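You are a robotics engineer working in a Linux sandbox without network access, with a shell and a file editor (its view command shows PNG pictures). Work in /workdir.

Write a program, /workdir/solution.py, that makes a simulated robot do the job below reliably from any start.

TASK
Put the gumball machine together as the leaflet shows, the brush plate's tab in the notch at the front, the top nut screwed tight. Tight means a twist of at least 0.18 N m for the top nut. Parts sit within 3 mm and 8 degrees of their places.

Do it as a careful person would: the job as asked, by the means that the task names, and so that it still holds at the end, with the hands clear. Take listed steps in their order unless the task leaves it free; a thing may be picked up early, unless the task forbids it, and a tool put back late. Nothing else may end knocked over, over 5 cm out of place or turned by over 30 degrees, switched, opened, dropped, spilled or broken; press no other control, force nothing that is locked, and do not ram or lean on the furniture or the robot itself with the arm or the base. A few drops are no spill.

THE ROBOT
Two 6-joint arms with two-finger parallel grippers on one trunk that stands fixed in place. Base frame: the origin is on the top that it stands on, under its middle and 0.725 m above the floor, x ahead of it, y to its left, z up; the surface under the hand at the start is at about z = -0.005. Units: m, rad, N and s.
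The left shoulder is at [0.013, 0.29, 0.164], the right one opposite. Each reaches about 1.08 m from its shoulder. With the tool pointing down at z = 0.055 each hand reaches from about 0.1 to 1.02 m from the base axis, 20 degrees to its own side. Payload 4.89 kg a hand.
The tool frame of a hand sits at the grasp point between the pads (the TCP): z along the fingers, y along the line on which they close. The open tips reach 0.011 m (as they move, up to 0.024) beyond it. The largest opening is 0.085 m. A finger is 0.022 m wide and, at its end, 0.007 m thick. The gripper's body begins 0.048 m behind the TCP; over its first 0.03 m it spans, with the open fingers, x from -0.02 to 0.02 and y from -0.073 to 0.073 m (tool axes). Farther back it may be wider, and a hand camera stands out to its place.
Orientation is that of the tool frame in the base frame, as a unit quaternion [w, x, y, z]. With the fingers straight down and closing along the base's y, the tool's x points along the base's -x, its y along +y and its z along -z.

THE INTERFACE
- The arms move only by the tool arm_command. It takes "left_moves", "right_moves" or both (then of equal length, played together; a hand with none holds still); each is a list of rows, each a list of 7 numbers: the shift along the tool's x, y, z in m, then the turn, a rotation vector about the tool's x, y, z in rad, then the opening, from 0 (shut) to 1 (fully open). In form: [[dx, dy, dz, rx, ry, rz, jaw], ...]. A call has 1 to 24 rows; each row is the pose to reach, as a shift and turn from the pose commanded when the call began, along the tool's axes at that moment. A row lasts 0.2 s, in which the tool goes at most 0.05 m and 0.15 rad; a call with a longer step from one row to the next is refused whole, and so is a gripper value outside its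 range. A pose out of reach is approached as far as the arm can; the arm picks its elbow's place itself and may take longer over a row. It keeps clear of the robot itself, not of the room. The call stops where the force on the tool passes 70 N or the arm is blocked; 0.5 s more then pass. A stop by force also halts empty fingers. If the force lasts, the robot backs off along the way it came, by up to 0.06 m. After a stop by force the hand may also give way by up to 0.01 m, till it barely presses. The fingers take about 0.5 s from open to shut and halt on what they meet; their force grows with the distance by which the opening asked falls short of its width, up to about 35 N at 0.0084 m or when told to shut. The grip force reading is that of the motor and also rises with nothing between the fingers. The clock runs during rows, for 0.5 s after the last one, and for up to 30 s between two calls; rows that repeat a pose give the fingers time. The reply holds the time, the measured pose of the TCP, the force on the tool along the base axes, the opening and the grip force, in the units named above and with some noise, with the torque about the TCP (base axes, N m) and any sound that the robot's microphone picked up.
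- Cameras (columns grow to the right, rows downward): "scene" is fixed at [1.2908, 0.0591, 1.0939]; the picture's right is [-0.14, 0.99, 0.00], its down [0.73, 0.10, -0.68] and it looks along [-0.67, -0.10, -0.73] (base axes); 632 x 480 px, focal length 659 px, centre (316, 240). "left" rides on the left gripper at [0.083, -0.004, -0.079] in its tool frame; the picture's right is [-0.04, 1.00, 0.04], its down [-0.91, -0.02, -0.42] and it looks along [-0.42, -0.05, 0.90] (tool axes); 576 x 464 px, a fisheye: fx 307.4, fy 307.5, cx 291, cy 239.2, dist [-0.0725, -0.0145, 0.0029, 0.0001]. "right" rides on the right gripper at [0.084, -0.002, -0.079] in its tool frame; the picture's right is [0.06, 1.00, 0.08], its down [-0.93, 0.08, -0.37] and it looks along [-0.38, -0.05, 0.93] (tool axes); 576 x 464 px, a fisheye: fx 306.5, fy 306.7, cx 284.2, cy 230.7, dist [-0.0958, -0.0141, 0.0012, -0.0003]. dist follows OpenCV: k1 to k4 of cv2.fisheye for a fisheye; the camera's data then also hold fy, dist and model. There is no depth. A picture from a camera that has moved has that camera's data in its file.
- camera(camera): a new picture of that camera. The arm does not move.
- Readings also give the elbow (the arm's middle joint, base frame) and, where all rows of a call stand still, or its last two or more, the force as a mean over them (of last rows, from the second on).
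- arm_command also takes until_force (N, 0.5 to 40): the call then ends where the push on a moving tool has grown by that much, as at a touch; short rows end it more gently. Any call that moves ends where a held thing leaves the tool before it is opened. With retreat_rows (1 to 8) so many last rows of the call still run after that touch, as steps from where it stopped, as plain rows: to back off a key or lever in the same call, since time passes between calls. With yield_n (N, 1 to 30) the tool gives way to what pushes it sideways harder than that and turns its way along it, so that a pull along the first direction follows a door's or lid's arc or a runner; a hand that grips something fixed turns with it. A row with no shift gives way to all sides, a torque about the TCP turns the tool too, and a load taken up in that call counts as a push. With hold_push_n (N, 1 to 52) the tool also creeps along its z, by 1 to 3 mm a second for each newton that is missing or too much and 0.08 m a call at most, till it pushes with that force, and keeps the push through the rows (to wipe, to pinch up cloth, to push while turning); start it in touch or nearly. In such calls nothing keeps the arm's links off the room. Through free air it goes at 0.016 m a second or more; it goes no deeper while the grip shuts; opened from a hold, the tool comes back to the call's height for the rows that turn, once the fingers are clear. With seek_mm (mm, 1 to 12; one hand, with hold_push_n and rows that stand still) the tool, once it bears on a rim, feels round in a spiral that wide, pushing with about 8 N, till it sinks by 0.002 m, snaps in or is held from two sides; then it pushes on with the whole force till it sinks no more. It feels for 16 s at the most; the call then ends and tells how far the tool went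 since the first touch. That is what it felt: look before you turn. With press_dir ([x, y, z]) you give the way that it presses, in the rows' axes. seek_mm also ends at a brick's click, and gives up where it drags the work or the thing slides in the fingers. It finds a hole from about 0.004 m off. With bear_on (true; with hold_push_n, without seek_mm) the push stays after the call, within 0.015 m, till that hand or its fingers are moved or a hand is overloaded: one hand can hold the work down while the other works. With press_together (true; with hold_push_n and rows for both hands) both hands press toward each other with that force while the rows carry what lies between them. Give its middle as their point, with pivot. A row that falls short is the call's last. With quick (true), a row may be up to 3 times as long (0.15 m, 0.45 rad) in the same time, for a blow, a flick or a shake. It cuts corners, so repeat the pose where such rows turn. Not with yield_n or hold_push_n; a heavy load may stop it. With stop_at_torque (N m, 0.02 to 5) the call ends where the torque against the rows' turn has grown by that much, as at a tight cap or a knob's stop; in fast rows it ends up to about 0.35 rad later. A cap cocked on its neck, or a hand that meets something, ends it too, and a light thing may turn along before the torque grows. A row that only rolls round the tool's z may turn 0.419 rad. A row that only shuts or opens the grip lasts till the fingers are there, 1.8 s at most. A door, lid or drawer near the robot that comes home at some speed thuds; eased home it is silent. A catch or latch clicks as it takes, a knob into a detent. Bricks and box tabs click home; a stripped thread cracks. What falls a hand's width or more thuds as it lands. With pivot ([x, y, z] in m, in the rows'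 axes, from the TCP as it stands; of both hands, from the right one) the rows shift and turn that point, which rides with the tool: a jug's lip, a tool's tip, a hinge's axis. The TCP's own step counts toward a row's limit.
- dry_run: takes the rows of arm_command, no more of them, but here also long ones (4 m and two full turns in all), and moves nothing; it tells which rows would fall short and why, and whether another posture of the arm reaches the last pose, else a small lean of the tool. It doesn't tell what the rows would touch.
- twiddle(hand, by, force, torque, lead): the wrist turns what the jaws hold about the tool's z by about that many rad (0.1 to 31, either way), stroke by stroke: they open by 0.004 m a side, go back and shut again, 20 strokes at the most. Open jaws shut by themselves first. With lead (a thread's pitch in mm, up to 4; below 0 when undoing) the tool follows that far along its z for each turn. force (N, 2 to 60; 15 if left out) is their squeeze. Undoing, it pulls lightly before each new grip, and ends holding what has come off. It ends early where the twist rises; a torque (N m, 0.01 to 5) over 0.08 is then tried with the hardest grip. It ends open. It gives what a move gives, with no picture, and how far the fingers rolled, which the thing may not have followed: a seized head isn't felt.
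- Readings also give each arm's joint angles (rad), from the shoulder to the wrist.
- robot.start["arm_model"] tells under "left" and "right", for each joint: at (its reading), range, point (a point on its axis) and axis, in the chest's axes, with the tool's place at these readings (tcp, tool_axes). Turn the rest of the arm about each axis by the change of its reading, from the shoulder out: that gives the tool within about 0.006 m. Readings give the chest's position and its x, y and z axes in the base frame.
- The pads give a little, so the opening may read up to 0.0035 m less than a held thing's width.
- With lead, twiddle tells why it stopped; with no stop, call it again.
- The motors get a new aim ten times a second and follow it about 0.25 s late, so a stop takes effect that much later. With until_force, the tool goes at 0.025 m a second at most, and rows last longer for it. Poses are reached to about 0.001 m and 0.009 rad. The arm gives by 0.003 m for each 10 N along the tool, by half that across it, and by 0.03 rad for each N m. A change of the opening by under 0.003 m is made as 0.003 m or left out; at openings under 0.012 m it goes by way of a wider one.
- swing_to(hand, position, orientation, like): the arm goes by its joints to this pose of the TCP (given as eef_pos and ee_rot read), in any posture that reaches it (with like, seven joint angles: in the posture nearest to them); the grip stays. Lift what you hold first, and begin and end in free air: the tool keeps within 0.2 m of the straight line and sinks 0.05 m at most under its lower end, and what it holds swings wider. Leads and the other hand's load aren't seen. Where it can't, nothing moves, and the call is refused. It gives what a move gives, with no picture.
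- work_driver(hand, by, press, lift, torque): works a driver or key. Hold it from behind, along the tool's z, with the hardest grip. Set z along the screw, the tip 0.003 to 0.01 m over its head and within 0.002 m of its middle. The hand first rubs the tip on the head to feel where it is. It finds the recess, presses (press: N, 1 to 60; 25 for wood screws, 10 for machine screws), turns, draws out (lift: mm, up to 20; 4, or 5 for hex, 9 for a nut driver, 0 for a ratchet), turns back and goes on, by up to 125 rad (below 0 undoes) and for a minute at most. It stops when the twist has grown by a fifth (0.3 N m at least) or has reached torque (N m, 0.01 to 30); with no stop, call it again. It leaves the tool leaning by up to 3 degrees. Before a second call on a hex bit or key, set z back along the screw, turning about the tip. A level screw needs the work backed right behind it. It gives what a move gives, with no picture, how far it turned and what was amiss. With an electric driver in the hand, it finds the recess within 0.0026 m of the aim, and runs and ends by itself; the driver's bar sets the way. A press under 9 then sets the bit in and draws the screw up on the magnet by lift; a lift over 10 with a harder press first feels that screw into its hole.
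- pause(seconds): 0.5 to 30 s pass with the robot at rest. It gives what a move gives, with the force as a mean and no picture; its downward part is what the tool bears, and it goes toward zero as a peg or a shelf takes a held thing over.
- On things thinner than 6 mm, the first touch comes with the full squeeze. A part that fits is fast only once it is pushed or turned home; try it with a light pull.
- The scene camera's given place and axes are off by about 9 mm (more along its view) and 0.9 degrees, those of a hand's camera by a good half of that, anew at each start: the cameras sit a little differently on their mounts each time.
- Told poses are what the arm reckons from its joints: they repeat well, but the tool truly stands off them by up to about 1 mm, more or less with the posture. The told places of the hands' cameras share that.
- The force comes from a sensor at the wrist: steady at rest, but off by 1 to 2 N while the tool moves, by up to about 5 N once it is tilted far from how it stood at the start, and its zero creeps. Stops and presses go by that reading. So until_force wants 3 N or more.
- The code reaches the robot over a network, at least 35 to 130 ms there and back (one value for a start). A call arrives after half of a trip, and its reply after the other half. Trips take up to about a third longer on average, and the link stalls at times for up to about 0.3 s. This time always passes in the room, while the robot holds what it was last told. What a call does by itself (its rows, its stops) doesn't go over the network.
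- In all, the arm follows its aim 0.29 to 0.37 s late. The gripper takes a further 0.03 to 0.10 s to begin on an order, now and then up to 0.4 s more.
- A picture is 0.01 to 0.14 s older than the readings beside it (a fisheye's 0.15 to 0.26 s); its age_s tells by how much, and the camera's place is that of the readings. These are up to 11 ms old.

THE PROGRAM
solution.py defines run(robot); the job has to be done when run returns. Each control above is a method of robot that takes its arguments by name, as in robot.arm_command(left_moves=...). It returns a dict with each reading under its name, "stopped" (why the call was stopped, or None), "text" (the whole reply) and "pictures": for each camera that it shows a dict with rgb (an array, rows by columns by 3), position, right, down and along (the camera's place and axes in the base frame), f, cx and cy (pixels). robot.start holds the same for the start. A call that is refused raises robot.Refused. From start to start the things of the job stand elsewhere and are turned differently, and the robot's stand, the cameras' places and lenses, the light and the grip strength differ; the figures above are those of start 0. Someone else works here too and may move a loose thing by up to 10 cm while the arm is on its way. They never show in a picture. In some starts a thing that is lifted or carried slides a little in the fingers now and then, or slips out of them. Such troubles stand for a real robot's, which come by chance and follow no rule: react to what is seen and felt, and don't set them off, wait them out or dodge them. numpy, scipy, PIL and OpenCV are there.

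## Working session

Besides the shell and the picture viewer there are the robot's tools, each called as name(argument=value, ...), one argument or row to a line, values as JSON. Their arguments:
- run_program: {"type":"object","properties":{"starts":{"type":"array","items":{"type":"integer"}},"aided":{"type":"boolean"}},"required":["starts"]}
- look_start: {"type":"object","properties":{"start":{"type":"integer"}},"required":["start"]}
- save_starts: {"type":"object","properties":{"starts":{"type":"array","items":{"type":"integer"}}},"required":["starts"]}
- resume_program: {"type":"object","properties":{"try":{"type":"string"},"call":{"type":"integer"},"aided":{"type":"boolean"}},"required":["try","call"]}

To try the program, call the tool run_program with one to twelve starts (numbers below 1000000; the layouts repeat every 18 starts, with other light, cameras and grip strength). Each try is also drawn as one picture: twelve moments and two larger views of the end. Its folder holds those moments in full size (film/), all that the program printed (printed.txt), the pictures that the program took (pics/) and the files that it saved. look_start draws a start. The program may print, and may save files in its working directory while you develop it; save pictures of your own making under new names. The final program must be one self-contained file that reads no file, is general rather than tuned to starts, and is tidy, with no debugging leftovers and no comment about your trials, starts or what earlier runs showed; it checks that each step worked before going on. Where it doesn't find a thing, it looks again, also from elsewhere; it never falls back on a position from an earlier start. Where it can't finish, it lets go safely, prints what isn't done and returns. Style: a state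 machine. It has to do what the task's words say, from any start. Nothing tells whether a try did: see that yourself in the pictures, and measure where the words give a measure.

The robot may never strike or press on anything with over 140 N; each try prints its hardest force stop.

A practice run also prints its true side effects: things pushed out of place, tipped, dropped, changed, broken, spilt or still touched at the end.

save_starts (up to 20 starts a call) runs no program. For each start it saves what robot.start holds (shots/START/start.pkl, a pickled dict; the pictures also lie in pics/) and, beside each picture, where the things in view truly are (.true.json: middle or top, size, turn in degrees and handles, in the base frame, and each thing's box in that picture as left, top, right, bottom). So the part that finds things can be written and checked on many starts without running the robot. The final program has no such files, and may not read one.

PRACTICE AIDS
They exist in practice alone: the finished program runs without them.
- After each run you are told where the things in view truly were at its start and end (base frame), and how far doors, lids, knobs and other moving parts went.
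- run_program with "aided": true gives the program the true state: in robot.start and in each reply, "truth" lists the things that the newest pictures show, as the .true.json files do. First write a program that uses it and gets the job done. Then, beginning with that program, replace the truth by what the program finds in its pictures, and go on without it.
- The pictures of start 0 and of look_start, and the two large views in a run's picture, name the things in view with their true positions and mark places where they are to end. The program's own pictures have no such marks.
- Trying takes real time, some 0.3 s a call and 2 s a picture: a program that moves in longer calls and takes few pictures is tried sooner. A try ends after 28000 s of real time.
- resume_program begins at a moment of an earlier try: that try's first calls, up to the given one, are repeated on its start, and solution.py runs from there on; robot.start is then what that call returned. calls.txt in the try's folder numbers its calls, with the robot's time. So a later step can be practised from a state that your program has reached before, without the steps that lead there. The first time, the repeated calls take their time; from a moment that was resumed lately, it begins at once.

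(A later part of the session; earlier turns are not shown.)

```bash
cd /workdir; cat src/i_job.py
```

```text
# ---------------------------------------------------------------------------------------------
# The job
# ---------------------------------------------------------------------------------------------

class State(Enum):
    SURVEY = auto()     # find the base, the parts and the leaflets
    CHOOSE = auto()     # choose a hand and a grip for the next part
    APPROACH = auto()   # go over the part and look at it again
    GRASP = auto()
    STAND_UP = auto()   # turn a globe upright that lay on its side
    SET_DOWN = auto()   # put it on the table, to take it anew
    CARRY = auto()      # bring it over the rod
    AIM = auto()        # look at the machine and at the part in the hand
    LOWER = auto()      # feel the way down to its seat
    RELEASE = auto()
    PRESS = auto()      # push the gasket home
    SCREW = auto()      # start the nut on its thread
    TIGHTEN = auto()
    INSPECT = auto()    # see that the part sits in its place
    NEXT = auto()       # go on to the next part
    RETRY = auto()      # lift the part off the machine, to aim anew
    RECOVER = auto()    # get the hand free after a step that failed
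    SEEK = auto()       # find a part that was lost
    FINISH = auto()
    DONE = auto()


TOUCH = 4               # N; a touch that the force sensor tells from its noise
MOST_SETBACKS = 7       # for each part
THREAD_PITCH = 1.0      # mm


def twist_reached(stopped, asked):
    """The torque that a twiddle came to, by why it stopped."""
    told = re.search(r"at about ([0-9.]+) N m", stopped)
    return float(told[1]) if told else asked * ("torque asked" in stopped)


class Job:
    """Each state is the method of that name; it returns the next state, or raises Trouble."""

    def __init__(self, robot):
        self.bench = Bench(robot)
        self.state, self.setbacks = State.SURVEY, 0
        self.grip, self.failed = None, []   # the grip in use; those that came to nothing on this part
        self.spot = None                    # where the part is to be set down; None: it goes on the machine
        self.way_back = None                # the spot and the yaw at which it was taken off the table
        self.lost_at = None
        self.felt_seat = False              # whether the hand has felt the part reach its seat
        self.fit_error = np.eye(4)          # of a free fit to the part in the hand

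    def run(self):
        while self.state is not State.DONE:
            self.state = self.act()

    def act(self):
        try:
            return getattr(self, self.state.name.lower())()
        except (Trouble, ArithmeticError, LookupError, ValueError, cv2.error) as trouble:
            print(f"{self.state.name}: {trouble}")
            self.setbacks += 1
            if self.setbacks > MOST_SETBACKS + 2 or self.grip is None:
                return State.FINISH
            self.failed.append(self.grip)
            return State.RETRY if self.state in (State.LOWER, State.SCREW) and self.setbacks % 2 else State.RECOVER

    @property
    def step(self):
        return STEPS[len(self.bench.built)]

    @property
    def part(self):
        return self.step.part

    @property
    def hand(self):
        return self.grip.hand

    @property
    def base(self):
        return self.bench.things[BASE]

    def look(self):
        return self.bench.look(self.hand, close=True)

    def metres(self, size):
        return size * self.bench.scale * MM

    def height(self):
        """Where the held part's foot is on the machine."""
        return (self.hand.carried().position[2] - self.base.position[2]) / self.metres(1)

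    def over_part(self, height):
        grip, middle = self.grip, self.bench.things[self.part].middle
        foot = middle + self.metres(self.part.middle_height) * tool_axes(grip.pick_yaw, grip.tip)[:, 2]
        return grip.stance(foot + height * grip.way_out, grip.pick_yaw, self.bench.scale, grip.tip)

    def holding_at(self, height):
        """The tool's pose that holds the part upright over its goal, with its foot at this height."""
        goal, held = self.base.pose if self.spot is None else self.spot, self.hand.load.pose
        tool = frame(axes=tool_axes(self.grip.place_yaw, self.grip.lean))
        tool = turned(tool, tilt_of(tool @ held) * unit(np.cross((tool @ held)[:3, 2], UP)), np.zeros(3))
        if self.part.period:
            likenesses = 360 / self.part.period
            tool = turned(tool, wrap(likenesses * (yaw_of(goal) - yaw_of(tool @ held))) / likenesses * UP, np.zeros(3))
        return shifted(tool, goal[:3, 3] + self.metres(height) * UP - (tool @ held)[:3, 3])

    def rise(self, **options):
        """Go straight up: off the table, or off the machine till all is over its rod; whether it was stopped."""
        hand = self.hand
        lowest = hand.carried().position if hand.load else apply(hand.pose(), (-PAD_HALF_WIDTH, 0, PAD_TIP))
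        at_machine = length((lowest - self.base.position)[:2]) < 0.08
        way = self.bench.table + (self.metres(OVER_ROD) if at_machine else LOW if hand.load else 0.15) - lowest[2]
        return way > 0.002 and hand.move(shifted(hand.pose(), way * UP), rest=1, **options)

    # The part in the hand

    def free_fit(self, thing, view, pinch):
        """The held part, fitted with all the freedom that it has between the pads."""
        ahead, across, along = self.hand.pose()[:3, :3].T
        turns = [0.05 * across, 0.02 * np.cross(across, UP), 0.1 * bool(self.part.period) * UP]
        for reach in (0.005, 0):
            thing = thing.fitted([view], may_move([0.005 * ahead, 0.0001 * across, 0.005 * along], turns), reach, pinch)
        return thing

    def pinch(self):
        """The point at which the pads hold the part."""
        aside = self.grip.side * self.metres(self.step.aside) * self.hand.pose()[:3, 1]
        return self.hand.carried().point(self.step.low + 5) + aside

    def best_turned(self, thing, view):
        spins = np.arange(-21, 22, 3) * DEG if self.part.period else [0]
        return max((replace(thing, pose=thing.pose @ upright((0, 0, 0), spin)) for spin in spins),
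                   key=lambda guess: guess.promise([view], 0.001))

    def check_hold(self):
        """See whether the part has slid in the fingers; the view that was taken for it."""
        hand, view, pinch = self.hand, self.look(), self.pinch()
        was, across = hand.carried(), hand.pose()[:3, 1]
        guesses = [replace(was, pose=shifted(turned(was.pose, sag * DEG * across, pinch), -slide * UP))
                   for slide in (0, 0.005, 0.011) for sag in (0, -8, 8)]
        slid = max((self.free_fit(self.best_turned(guess, view), view, pinch) for guess in guesses),
                   key=lambda thing: thing.agreement - 0.5 * tilt_of(inverse(was.pose) @ thing.pose))
        # One view tells the depth poorly, and the tilt of a flat part too: these change only on clear evidence.
        turns = [0.01 * bool(self.part.period) * UP]
        if self.part in (SLEEVE, GLOBE):
            turns = [0.01 * across, 0.01 * np.cross(across, UP)]
        freedom = may_move([0.0003 * across, 0.001 * np.cross(across, UP)], turns)
        thing = was.fitted([view], freedom, 0.001, pinch)
        if slid.agreement > max(0.45, thing.agreement + 0.2):
            thing = replace(slid, pose=slid.pose @ self.fit_error).fitted([view], freedom, 0.001, pinch)
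        elif thing.agreement < (0.2 if self.part is GLOBE else 0.35):
            raise Trouble(f"the {self.part.name} does not show in the fingers")
        hand.load = replace(thing, pose=inverse(hand.pose()) @ thing.pose)
        return view

    # From the table to the machine

    def survey(self):
        self.bench.survey()
        return State.CHOOSE

    def choose(self):
        plan = plan_righting if self.bench.things[self.part].part.lying else plan_carry
        self.grip, self.spot = plan(self.bench, self.step, self.failed)
        self.felt_seat = False
        return State.APPROACH

    def approach(self):
        bench, hand, part = self.bench, self.hand, self.part
        goal = self.base.point(OVER_ROD) if self.spot is None else self.spot[:3, 3]
        bench.make_way(hand, [self.over_part(HOVER), self.over_part(0),
                              self.grip.stance(goal, self.grip.place_yaw, bench.scale)])
        hand.opening = MAX_OPENING
        if bench.on_machine(bench.things[part].position):
            bench.travel(hand, self.over_part((self.base.point(OVER_ROD) - bench.things[part].position)[2]))
            return State.GRASP
        for height in (HOVER, 0.035):
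            bench.travel(hand, self.over_part(height), [part])
            view, was = self.look(), bench.things[part]
            thing = was.fitted([view], on_the_level(was.part), 0.007)
            if thing.agreement < (0.3 if self.grip.tip else 0.45) or length(thing.middle - was.middle) > 0.008:
                print(f"the {part.name} is not where it was")
                bench.track_down(part, [view], np.append(was.middle[:2], bench.table))
                return State.CHOOSE
            if self.grip.tip:
                break
            bench.things[part] = thing
        return State.GRASP

    def grasp(self):
        bench, hand, part, width = self.bench, self.hand, self.part, self.metres(self.step.width)
        hand.grip(width + 0.016)
        goal = hand.arm.pose(self.over_part(0))
        hand.move(shifted(goal, 0.025 * self.grip.way_out))
        if hand.feel(goal[:3, 3] - hand.pose()[:3, 3], TOUCH):
            if length((hand.pose() - goal)[:3, 3]) > 0.003:
                raise Trouble(f"the fingers met something on their way to the {part.name}")
            hand.move(shifted(hand.pose(), 0.002 * self.grip.way_out))
        if not -0.0035 < hand.grip(0) - width < 0.003 or hand.shut():
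            raise Trouble(f"the fingers did not close on the {part.name}")
        thing = bench.things.pop(part)
        hand.load = replace(thing, pose=inverse(hand.pose()) @ thing.pose)
        if self.grip.tip:
            return State.STAND_UP
        view = self.look()
        thing = thing.fitted([view], on_the_level(part), 0.005)
        hand.load = replace(thing, pose=inverse(hand.pose()) @ thing.pose)
        self.fit_error = inverse(self.free_fit(thing, view, self.pinch()).pose) @ thing.pose
        if not bench.on_machine(thing.position):
            self.way_back = thing.pose, self.grip.pick_yaw
        hand.move(shifted(hand.pose(), 0.015 * UP), 0.04)
        self.rise()
        self.check_hold()
        return State.CARRY if self.spot is None else State.SET_DOWN

    def stand_up(self):
        hand, turn = self.hand, -self.grip.tip * self.hand.pose()[:3, 1]
        self.grip.tip, self.way_back = 0.0, (self.spot, self.grip.place_yaw)
        middle = hand.carried().middle
        foot = frame(middle - self.metres(GLOBE.middle_height) * UP)
        hand.load = Thing(GLOBE, inverse(turned(hand.pose(), turn, middle)) @ foot, self.bench.scale)
        hand.move(shifted(hand.pose(), LOW * UP), 0.05)
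        hand.play([turned(hand.pose(), share * turn, hand.carried().middle) for share in np.linspace(0, 1, 24)])
        return State.SET_DOWN

    def let_go(self):
        self.hand.load = None
        self.hand.move(shifted(self.hand.pose(), 0.0005 * UP))
        self.hand.grip(self.metres(self.step.width) + 0.012)

    def set_down(self):
        self.bench.carry(self.hand, self.holding_at(LOW / self.metres(1)), 0)
        with contextlib.suppress(Trouble):
            self.check_hold()
        self.hand.move(self.holding_at(30), rest=1)
        if not self.hand.feel(-self.metres(55) * UP, TOUCH):
            raise Trouble(f"the {self.part.name} met no table")
        thing = self.hand.carried()
        self.lost_at = np.append(thing.position[:2], self.bench.table)
        self.bench.things[self.part] = replace(thing, pose=upright(self.lost_at, yaw_of(thing.pose)))
        self.let_go()
        self.rise()
        return State.SEEK if self.setbacks else State.CHOOSE

    def carry(self):
        self.bench.carry(self.hand, self.holding_at(OVER_ROD), self.metres(BASE.radius + self.part.radius + 30))
        return State.AIM

    # Onto the machine

    def seated(self, step):
        """A step's part as it is to sit on the machine."""
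        looks = replace(GASKET, column=(COLLAR_RADIUS, COLLAR_TOP - step.seat)) if step.part is GASKET else step.part
        return Thing(looks, shifted(self.base.pose, self.metres(step.seat) * UP), self.bench.scale)

    def past_load(self, view):
        return view.without(self.hand.carried().solids()) if self.hand.load else view

    def look_past(self, view, guide):
        """Two views of the guide past the held part, with the hand turned as it is for this view."""
        bench, hand, above = self.bench, self.hand, self.hand.pose()
        shifts = np.concatenate([reach * heading(all_round(18)) for reach in (0.03, 0.06, 0.09, 0.12)])
        stances = np.array([hand.arm.stance_of(shifted(above, shift)) for shift in shifts])
        room = bench.space(hand).clearance(np.linspace(hand.stance(), stances, 6))
        view = self.past_load(view)
        sight = [replace(guide, pose=shifted(guide.pose, -shift)).outline(view)[3] for shift in shifts]
        sight = np.where(room.min(0) > min(0.004, room[0, 0] - 0.001), sight, 0)
        worth = np.outer(sight, sight) * np.clip(length(shifts - shifts[:, None]), 0.01, 0.15)
        views = []
        for chosen in np.unravel_index(np.argmax(worth), worth.shape) if worth.any() else ():
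            hand.follow([hand.stance(), stances[chosen]])
            views.append(self.past_load(self.look()))
        return views

    def aim(self):
        guide = self.seated(STEPS[PARTS.index(LID)]) if LID in self.bench.built else self.base
        view = self.check_hold()
        self.rise()
        seen = guide.fitted(self.look_past(view, guide), on_the_level(guide.part, 0.001), 0.006)
        if seen.seen and seen.agreement < 0.4:
            raise Trouble("the machine is not where it was")
        self.base.pose = seen.pose @ inverse(guide.pose) @ self.base.pose
        self.base.pose[2, 3] = self.bench.table
        self.hand.move(self.holding_at(OVER_ROD), rest=1)
        self.check_hold()
        return State.LOWER

    def taps(self):
        """Poses just above the place where the part has met something, from which it may go past that."""
        pose, axis = shifted(self.hand.pose(), 0.002 * UP), self.hand.carried().position
        return ([turned(pose, turn * DEG * UP, axis) for turn in ((0, 2, -2, 4, -4) if self.part is PLATE else [0])]
                + [shifted(pose, 0.0008 * ring * out) for ring in (1, 2) for out in heading(all_round(5 * ring))])

    def lower(self):
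        hand, step = self.hand, self.step
        while self.height() > step.entry + 9:
            if hand.move(self.holding_at(max(self.height() - 100, step.entry + 6)), 0.025, until_force=6):
                raise Trouble(f"the {self.part.name} met something above its guide")
        self.check_hold()
        line = self.holding_at(step.entry + 4)
        hand.move(line, rest=1)
        deepest, taps = np.inf, []
        while True:
            way = (line - hand.pose())[:3, 3] * (1, 1, 0) - self.metres(min(self.height() - step.stop + 6, 45)) * UP
            touched = hand.feel(way, step.push)
            if self.height() < step.stop - 4.5:
                raise Trouble(f"the {self.part.name} met nothing at its seat")
            self.felt_seat = touched and self.height() < step.stop + 2.3
            if self.felt_seat:
                return State.SCREW if self.part is NUT else State.RELEASE
            if touched:
                if self.height() < deepest - 2:
                    deepest, taps = self.height(), self.taps()
                if len(taps) <= 10 and self.height() < step.stop + step.slack:
                    return State.RELEASE
                if not taps:
                    raise Trouble(f"the {self.part.name} does not go down to its seat")
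                line = taps.pop(0)
                hand.move(line, rest=1)

    def release(self):
        self.let_go()
        self.rise()
        return State.PRESS if self.part is GASKET else State.INSPECT

    def press(self):
        """Walk the gasket down the collar with the shut fingers, on two opposite sides by turns, till it is flat."""
        hand, stances = plan_press(self.bench)
        self.grip.hand, poses, tops = hand, [hand.arm.pose(stance) for stance in stances], [OVER_COLLAR, 98]
        hand.grip(0)
        self.bench.make_way(hand, [raised(stances[0], 0.16), *stances[::5]])
        self.bench.travel(hand, raised(stances[0], 0.16))
        hand.move(poses[0], rest=1)
        for force in np.minimum(np.arange(14, 50, 3), 32).tolist():
            hand.feel(self.metres(tops[-1] - 4 - force / 3 - OVER_COLLAR) * UP, force)
            tops.append(OVER_COLLAR + (hand.pose()[2, 3] - poses[0][2, 3]) / self.metres(1))
            hand.move(poses[0])
            self.felt_seat = max(tops[-6:]) < self.step.seat + 11.5
            if self.felt_seat:
                self.rise()
                return State.INSPECT
            hand.play(poses + poses[-1:])
            poses.reverse()
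        raise Trouble("the gasket does not go home")

    def screw(self):
        hand, axis, stroke = self.hand, self.hand.carried().position, 2.5
        for angle in (max(stroke - 2.9 - hand.stance()[TURN], 0.3), -stroke):
            hand.play([turned(hand.pose(), share * angle * UP, axis) for share in np.linspace(0.05, 1, 20)],
                      hold_push_n=4)
        before = self.height()
        hand.feel(0.006 * UP, 7)
        if self.height() > before + 1.5:
            raise Trouble("the top nut did not catch its thread")
        self.let_go()
        return State.TIGHTEN

    def tighten(self):
        hand, rolled, tight = self.hand, 0.0, 0
        if length((hand.pose()[:3, 3] - self.base.position)[:2]) > 0.005 or abs(hand.stance()[LEAN]) > 0.1:
            above = self.grip.stance(self.base.point(OVER_ROD + 15), self.grip.place_yaw, self.bench.scale)
            self.bench.make_way(hand, [above])
            self.bench.travel(hand, above)
        for torque in (0.28, 0.28, 0.28, 0.28, 0.25, 0.22, 0.22):
            foot = max(self.step.stop - THREAD_PITCH * rolled / (2 * np.pi), self.step.seat)
            yaw = azimuth(hand.pose()[:3, 1]) - np.pi / 2
            hand.move(frame(self.base.point(foot + 7) + PAD_TIP * UP, tool_axes(yaw, 0)))
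            reply = self.bench.link.call("twiddle", hand=hand.side, by=15, torque=torque, lead=THREAD_PITCH)
            hand.opening = float(hand.read("width"))
            rolled += reply["fingers rolled"]
            tight = tight + 1 if twist_reached(reply["stopped"] or "", torque) > 0.21 else 0
            if tight == 2:
                hand.move(shifted(hand.pose(), 0.04 * UP))
                return State.INSPECT
        raise Trouble("the top nut does not come tight")

    def find_on_machine(self, views):
        """The part as it lies on its seat, or has stuck above that."""
        seated, step = self.seated(self.step), self.step
        heights = np.arange(0, {GASKET: 25, GLOBE: 18}.get(self.part, 12), 3.5)
        yaws = {WHEEL: range(0, 120, 6), PLATE: range(-20, 21, 5)}.get(self.part, [0])
        guesses = [replace(seated, pose=seated.pose @ upright(self.metres(height) * UP, yaw * DEG))
                   for height in heights for yaw in yaws]
        turns = 0.05 * np.diag([self.part not in (GLOBE, NUT)] * 2 + [bool(self.part.period)])
        freedom = may_move(0.005 * np.eye(3), turns)
        fits = [thing.fitted(views, freedom, 0.01 if step.aside else 0.003).fitted(views, freedom, 0)
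                for thing in (seated, max(guesses, key=lambda guess: guess.promise(views, 0.002)))]
        return max(fits, key=lambda thing: thing.agreement)

    def sits(self, thing):
        """Whether a part was seen to be in its place, with no side of it standing proud."""
        seated, likenesses = self.seated(self.step), 360 / (self.part.period or 1)
        offset, error = thing.middle - seated.middle, inverse(seated.pose) @ thing.pose
        proud = offset[2] + self.metres(self.part.radius) * tilt_of(error)
        return (thing.agreement > 0.35 and length(offset[:2]) < 0.006 and proud < (0.009 if self.felt_seat else 0.0055)
                and abs(wrap(likenesses * yaw_of(error))) < likenesses * 7 * DEG)

    def inspect(self):
        self.hand.grip(MAX_OPENING)
        view = self.look()
        if not self.sits(self.find_on_machine([view] + self.look_past(view, self.seated(self.step)))):
            raise Trouble(f"the {self.part.name} does not show in its place")
        return State.NEXT

    def next(self):
        self.bench.things.pop(self.part, None)
        self.bench.built.append(self.part)
        self.setbacks, self.failed = 0, []
        return State.CHOOSE if len(self.bench.built) < len(STEPS) else State.FINISH

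    # When a step has failed

    def retry(self):
        if not self.hand.load or self.hand.shut() or self.rise(until_force=10):
            return State.RECOVER
        return State.AIM

    def recover(self):
        hand = self.hand
        if hand.load and not hand.shut() and not self.rise(until_force=10):
            self.spot, yaw = self.way_back
            self.grip = replace(self.grip, place_yaw=yaw)
            return State.SET_DOWN
        last_seen = hand.carried() if hand.load else self.bench.things.get(self.part, self.base)
        self.lost_at = np.append(last_seen.middle[:2], self.bench.table)
        if hand.opening < MAX_OPENING:
            self.let_go()
            hand.move(shifted(hand.pose(), 0.03 * self.grip.way_out))
            self.rise()
            hand.grip(MAX_OPENING)
        return State.SEEK

    def seek(self):
        if self.setbacks > MOST_SETBACKS:
            return State.FINISH
        bench, part = self.bench, self.part
        views = bench.check_base(self.step.seat + part.middle_height)
        if not bench.find(part, views) and length(self.lost_at - self.base.position) < 0.2:
            thing = self.find_on_machine(views)
            if thing.agreement > 0.45:
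                offset = apply(inverse(self.base.sized), thing.position) / MM
                if part in (GASKET, NUT) and length(offset[:2]) < 4 and offset[2] < self.step.stop + 1.5:
                    bench.things.pop(part, None)
                    return State.PRESS if part is GASKET else State.TIGHTEN
                bench.things[part] = thing
                return State.NEXT if self.sits(thing) else State.CHOOSE
        bench.track_down(part, views, self.lost_at)
        return State.CHOOSE

    def finish(self):
        for hand in self.bench.hands:
            with contextlib.suppress(Trouble):
                if hand.load:
                    hand.feel((self.bench.table - 0.005 - hand.carried().position[2]) * UP, TOUCH)
                    self.let_go()
                    self.rise()
                self.bench.draw_in(hand)
        missing = [part.name for part in PARTS if part not in self.bench.built]
        print("not fitted: " + ", ".join(missing) if missing else "the gumball machine is put together")
        return State.DONE


def run(robot):
    Job(robot).run()
```

```bash
cd /workdir; cat src/h_grips.py
```

```text
# ---------------------------------------------------------------------------------------------
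# How each part is held, and where it goes (mm at scale 1)
# ---------------------------------------------------------------------------------------------

@dataclass
class Step:
    part: Part
    holds: tuple        # each a lean of the hand (degrees) and how far the pads' lower corner passes the axis
    width: float        # of what the pads close on
    aside: float        # of the grip from the part's axis: rings are taken by their wall
    low: float          # height of the pads' lower corner on the part
    entry: float        # height on the machine at which the part's foot meets its guide
    stop: float         # height down to which the hand can bring it
    seat: float         # height at which it ends
    push: float = 4     # N, with which it is slid down its guide
    slack: float = 0    # so far above its stop it is safe in its guide, and may be let go
    flats: int = 0      # how many there are round the place of the grip; between them the part rolls


FROM_ABOVE = (0, -11)
TABLE_HOLDS = ((15, -8), FROM_ABOVE, (27, -5), (36, -2), (48, 0))
RIGHTING_HOLDS = ((42, -1), (58, 5), (28, -5))
ROD_TOP, OVER_ROD, COLLAR_RADIUS, COLLAR_TOP, OVER_COLLAR = 227, 252, 45.1, 93.5, 107
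STEPS = [
    Step(WHEEL, ((56, 6), (50, 0)), 14, 0, 12.3, ROD_TOP, 70.3, 70.3, push=7, slack=12),
    Step(PLATE, ((56, 5), (50, 0)), 24, 0, 5.5, ROD_TOP, 82, 82, slack=5, flats=12),
    Step(SLEEVE, ((31, -3), (45, 6)), 14.3, 0, 54, ROD_TOP, 98, 98, push=7, slack=14),
    Step(GASKET, ((56, 2), (42, 0), (34, -2)), 8.2, 50.3, 2, COLLAR_TOP, 91, 70.5),
    Step(GLOBE, ((42, -1), FROM_ABOVE), 4, 48.3, 102.5, COLLAR_TOP, 77.7, 77.7, slack=11),
    Step(LID, ((50, 4), (35, -1), FROM_ABOVE), 23.8, 0, 20, ROD_TOP, 186, 186, push=7, slack=5),
    Step(NUT, (FROM_ABOVE,), 24, 0, 4, ROD_TOP, 222, 216.7)]


@dataclass
class Grip:
    """A way to carry a step's part.

    side tells on which side of a ring's axis the hand is; tip is how far the part leans where it is picked up.
    """
    hand: Hand
    step: Step
    hold: tuple
    side: int
    pick_yaw: float = 0.0
    place_yaw: float = 0.0
    tip: float = 0.0
    room: float = 0.0

    @property
    def lean(self):
        return self.hold[0] * DEG

    @property
    def way_out(self):
        return unit(0.7 * UP - tool_axes(self.pick_yaw, self.tip)[:, 2])

    def stance(self, foot, yaw, scale, tip=0.0):
        """The stances that hold the part with its foot there; foot, yaw and tip broadcast."""
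        sense, step = -1 if self.lean < 0 else 1, self.step
        corner = (-sense * PAD_HALF_WIDTH, -self.side * step.aside * scale * MM, pad_tip(step.width * scale * MM))
        place = foot + tool_axes(yaw, tip) @ (sense * self.hold[1] * MM, 0, -step.low * scale * MM)
        return self.hand.arm.stance(place - tool_axes(yaw, self.lean + tip) @ corner, yaw, self.lean + tip)

    def clearance(self, bench, close_to, stances):
        space = bench.space(self.hand, close_to, other=False)
        space.in_tool = self.hand.shape(self.step.width * MM + 0.014)
        return space.clearance(stances).min(0)


def room_at(bench, grip, foot, yaws):
    """For each yaw, the least clearance of a grip at a place of the part's foot and over it; and those stances."""
    close_to, above = [grip.step.part], foot + HOVER * UP
    if bench.on_machine(foot):
        close_to, above = close_to + [BASE], bench.things[BASE].point(OVER_ROD + 15)
    stances = grip.stance(np.array([foot, above])[:, None], yaws, bench.scale)
    return grip.clearance(bench, close_to, stances), stances


def best_grip(bench, step, source, spot=None, failed=()):
    """The best grip with which one hand takes the part from a pose to its seat, or to a spot on the table."""
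    yaws, target, holds = yaw_of(source) + all_round(48), spot, TABLE_HOLDS
    if spot is None:
        target, holds = shifted(bench.things[BASE].pose, step.stop * bench.scale * MM * UP), step.holds
    turns = all_round(48)
    if step.part.period:
        turns = yaw_of(target) - yaw_of(source) + np.arange(0, 360, step.part.period) * DEG
    best, best_worth = None, -np.inf
    for hand, hold, side in itertools.product(bench.hands, holds, (1, -1) if step.aside else (0,)):
        grip = Grip(hand, step, hold, side)
        pick_room, picks = room_at(bench, grip, source[:3, 3], yaws)
        place_room, places = room_at(bench, grip, target[:3, 3], yaws + turns[0])
        ends = (np.arange(48)[:, None] + np.rint((turns - turns[0]) / (yaws[1] - yaws[0])).astype(int)) % 48
        room = np.minimum(pick_room[:, None], place_room[ends])
        pick_turn, place_turn = picks[0, :, TURN, None], places[0, ends, TURN]
        worth = (np.minimum(room, 0.035) + 4 * np.minimum(room, 0.01) + 0.1 * np.minimum(place_room[ends], 0.06)
                 - (0.012 if spot is None else 0.001) * holds.index(hold)
                 - 0.001 * (3 * np.abs(pick_turn - place_turn) + 0.5 * pick_turn ** 2 + place_turn ** 2)
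                 - 0.025 * np.abs(np.sin(step.flats * all_round(48)[:, None] / 2))
                 - 0.03 * np.maximum(1 - hand.arm.joints(places[1])[0][ends, 2], 0) - 1.0 * (room < 0.001)
                 - 0.015 * sum(np.exp(-4 * wrap(yaws[:, None] - old.pick_yaw) ** 2)
                               + np.exp(-4 * wrap(yaws[:, None] + turns - old.place_yaw) ** 2)
                               for old in failed if old.hand is hand))
        pick, turn = np.unravel_index(np.argmax(worth), worth.shape)
        if room[pick, turn] >= 0.001 and worth[pick, turn] > best_worth:
            best = replace(grip, pick_yaw=yaws[pick], place_yaw=yaws[pick] + turns[turn], room=room[pick, turn])
            best_worth = worth[pick, turn]
    return best


def plan_carry(bench, step, failed):
    """A grip unlike those that failed, and the spot where the part is first set down for a better grip (or None)."""
    source = bench.things[step.part].pose
    direct = best_grip(bench, step, source, failed=failed)
    plans = [(direct.room + 0.003, direct, None)] if direct else []
    if not direct or direct.room < 0.007:
        in_place = best_grip(bench, step, source, source)
        turns = {0: [0], 120: [0, 40, -40], 360: [0, 70, -70, 140, -140]}[step.part.period] if in_place else []
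        for place, turn in itertools.product(itertools.islice(bench.free_spots(step.part), 24), turns):
            spot = upright(place, yaw_of(source) + turn * DEG)
            second = best_grip(bench, step, spot)
            first = second and second.room > 0.001 + 0.009 * bool(direct) and best_grip(bench, step, source, spot, failed)
            if first:
                plans.append((min(first.room, second.room - 0.006), first, spot))
                if plans[-1][0] > min(0.01, in_place.room - 0.002):
                    break
    if not plans:
        raise Trouble(f"no hand can take the {step.part.name} to the machine")
    return max(plans, key=lambda plan: plan[0])[1:]


def plan_righting(bench, step, failed):
    """A grip on either neck of a globe that lies on its side, and a spot on which that grip can stand it up."""
    globe, half, plans = bench.things[GLOBE], GLOBE.middle_height * bench.scale * MM, []
    spots = np.array([*itertools.islice(bench.free_spots(GLOBE), 12), (*globe.middle[:2], bench.table)])
    for hand, (lean, past), sense, side, end in itertools.product(bench.hands, RIGHTING_HOLDS, *[(1, -1)] * 3):
        axis = end * globe.pose[:3, 2]
        yaw = azimuth(-sense * axis)
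        grip = Grip(hand, step, (sense * lean, past), side, yaw, yaw, -sense * np.arccos(axis[2]))
        tips = grip.tip * np.array([1, 1, *np.linspace(1, 0, 7)])
        middles = globe.middle + np.array([HOVER * grip.way_out, 0 * UP] + [LOW * UP] * 7)
        turning = grip.stance(middles + half * tool_axes(yaw, tips)[..., 2], yaw, bench.scale, tips)
        room = np.minimum(grip.clearance(bench, [GLOBE], turning),
                          grip.clearance(bench, [GLOBE], grip.stance(spots[None], yaw, bench.scale)))
        worth = (np.minimum(room, 0.02) - 0.0005 * np.arange(len(spots)) - 0.0003 * abs(lean - 42)
                 - 0.001 * np.abs(turning[:, TURN]).max()
                 - 0.01 * sum((old.hand, old.hold, old.side) == (hand, grip.hold, side) for old in failed))
        plans += [(worth[at], grip, upright(spots[at])) for at in np.flatnonzero(room > 0)]
    if not plans:
        raise Trouble("no hand can stand the globe up")
    return max(plans, key=lambda plan: plan[0])[1:]


def plan_press(bench):
    """A hand, and the stances that take its shut fingers half way round the collar, just above it."""
    base, lean, way = bench.things[BASE], -14 * DEG, np.linspace(-1, 1, 24)
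    sides, plans = all_round(24)[:, None] + way * np.pi / 2, []
    for hand, skew in itertools.product(bench.hands, np.array([0, 20, 40]) * DEG):
        yaws, gaps = sides - skew * way, 0.0025 + 0.007 * np.abs(np.sin(skew * way))[:, None]
        tips = base.point(OVER_COLLAR) - (COLLAR_RADIUS * bench.scale * MM + gaps) * heading(sides)
        arcs = hand.arm.stance(tips - tool_axes(yaws, lean) @ (-PAD_HALF_WIDTH, 0, PAD_TIP), yaws, lean)
        space = bench.space(hand, [BASE], other=False)
        space.in_tool = hand.shape(0)
        room = space.clearance([raised(arcs, rise) for rise in (-0.033, 0.16)]).min((0, 2))
        plans += [(min(room[at], 0.025) - 0.01 * skew - 0.004 * length((arc[0] - hand.stance()) * STANCE_METRES),
                   hand, arc) for at in np.flatnonzero(room > 0) for arc in (arcs[at], arcs[at, ::-1])]
    if not plans:
        raise Trouble("no room to press the gasket")
    return max(plans, key=lambda plan: plan[0])[1:]
```

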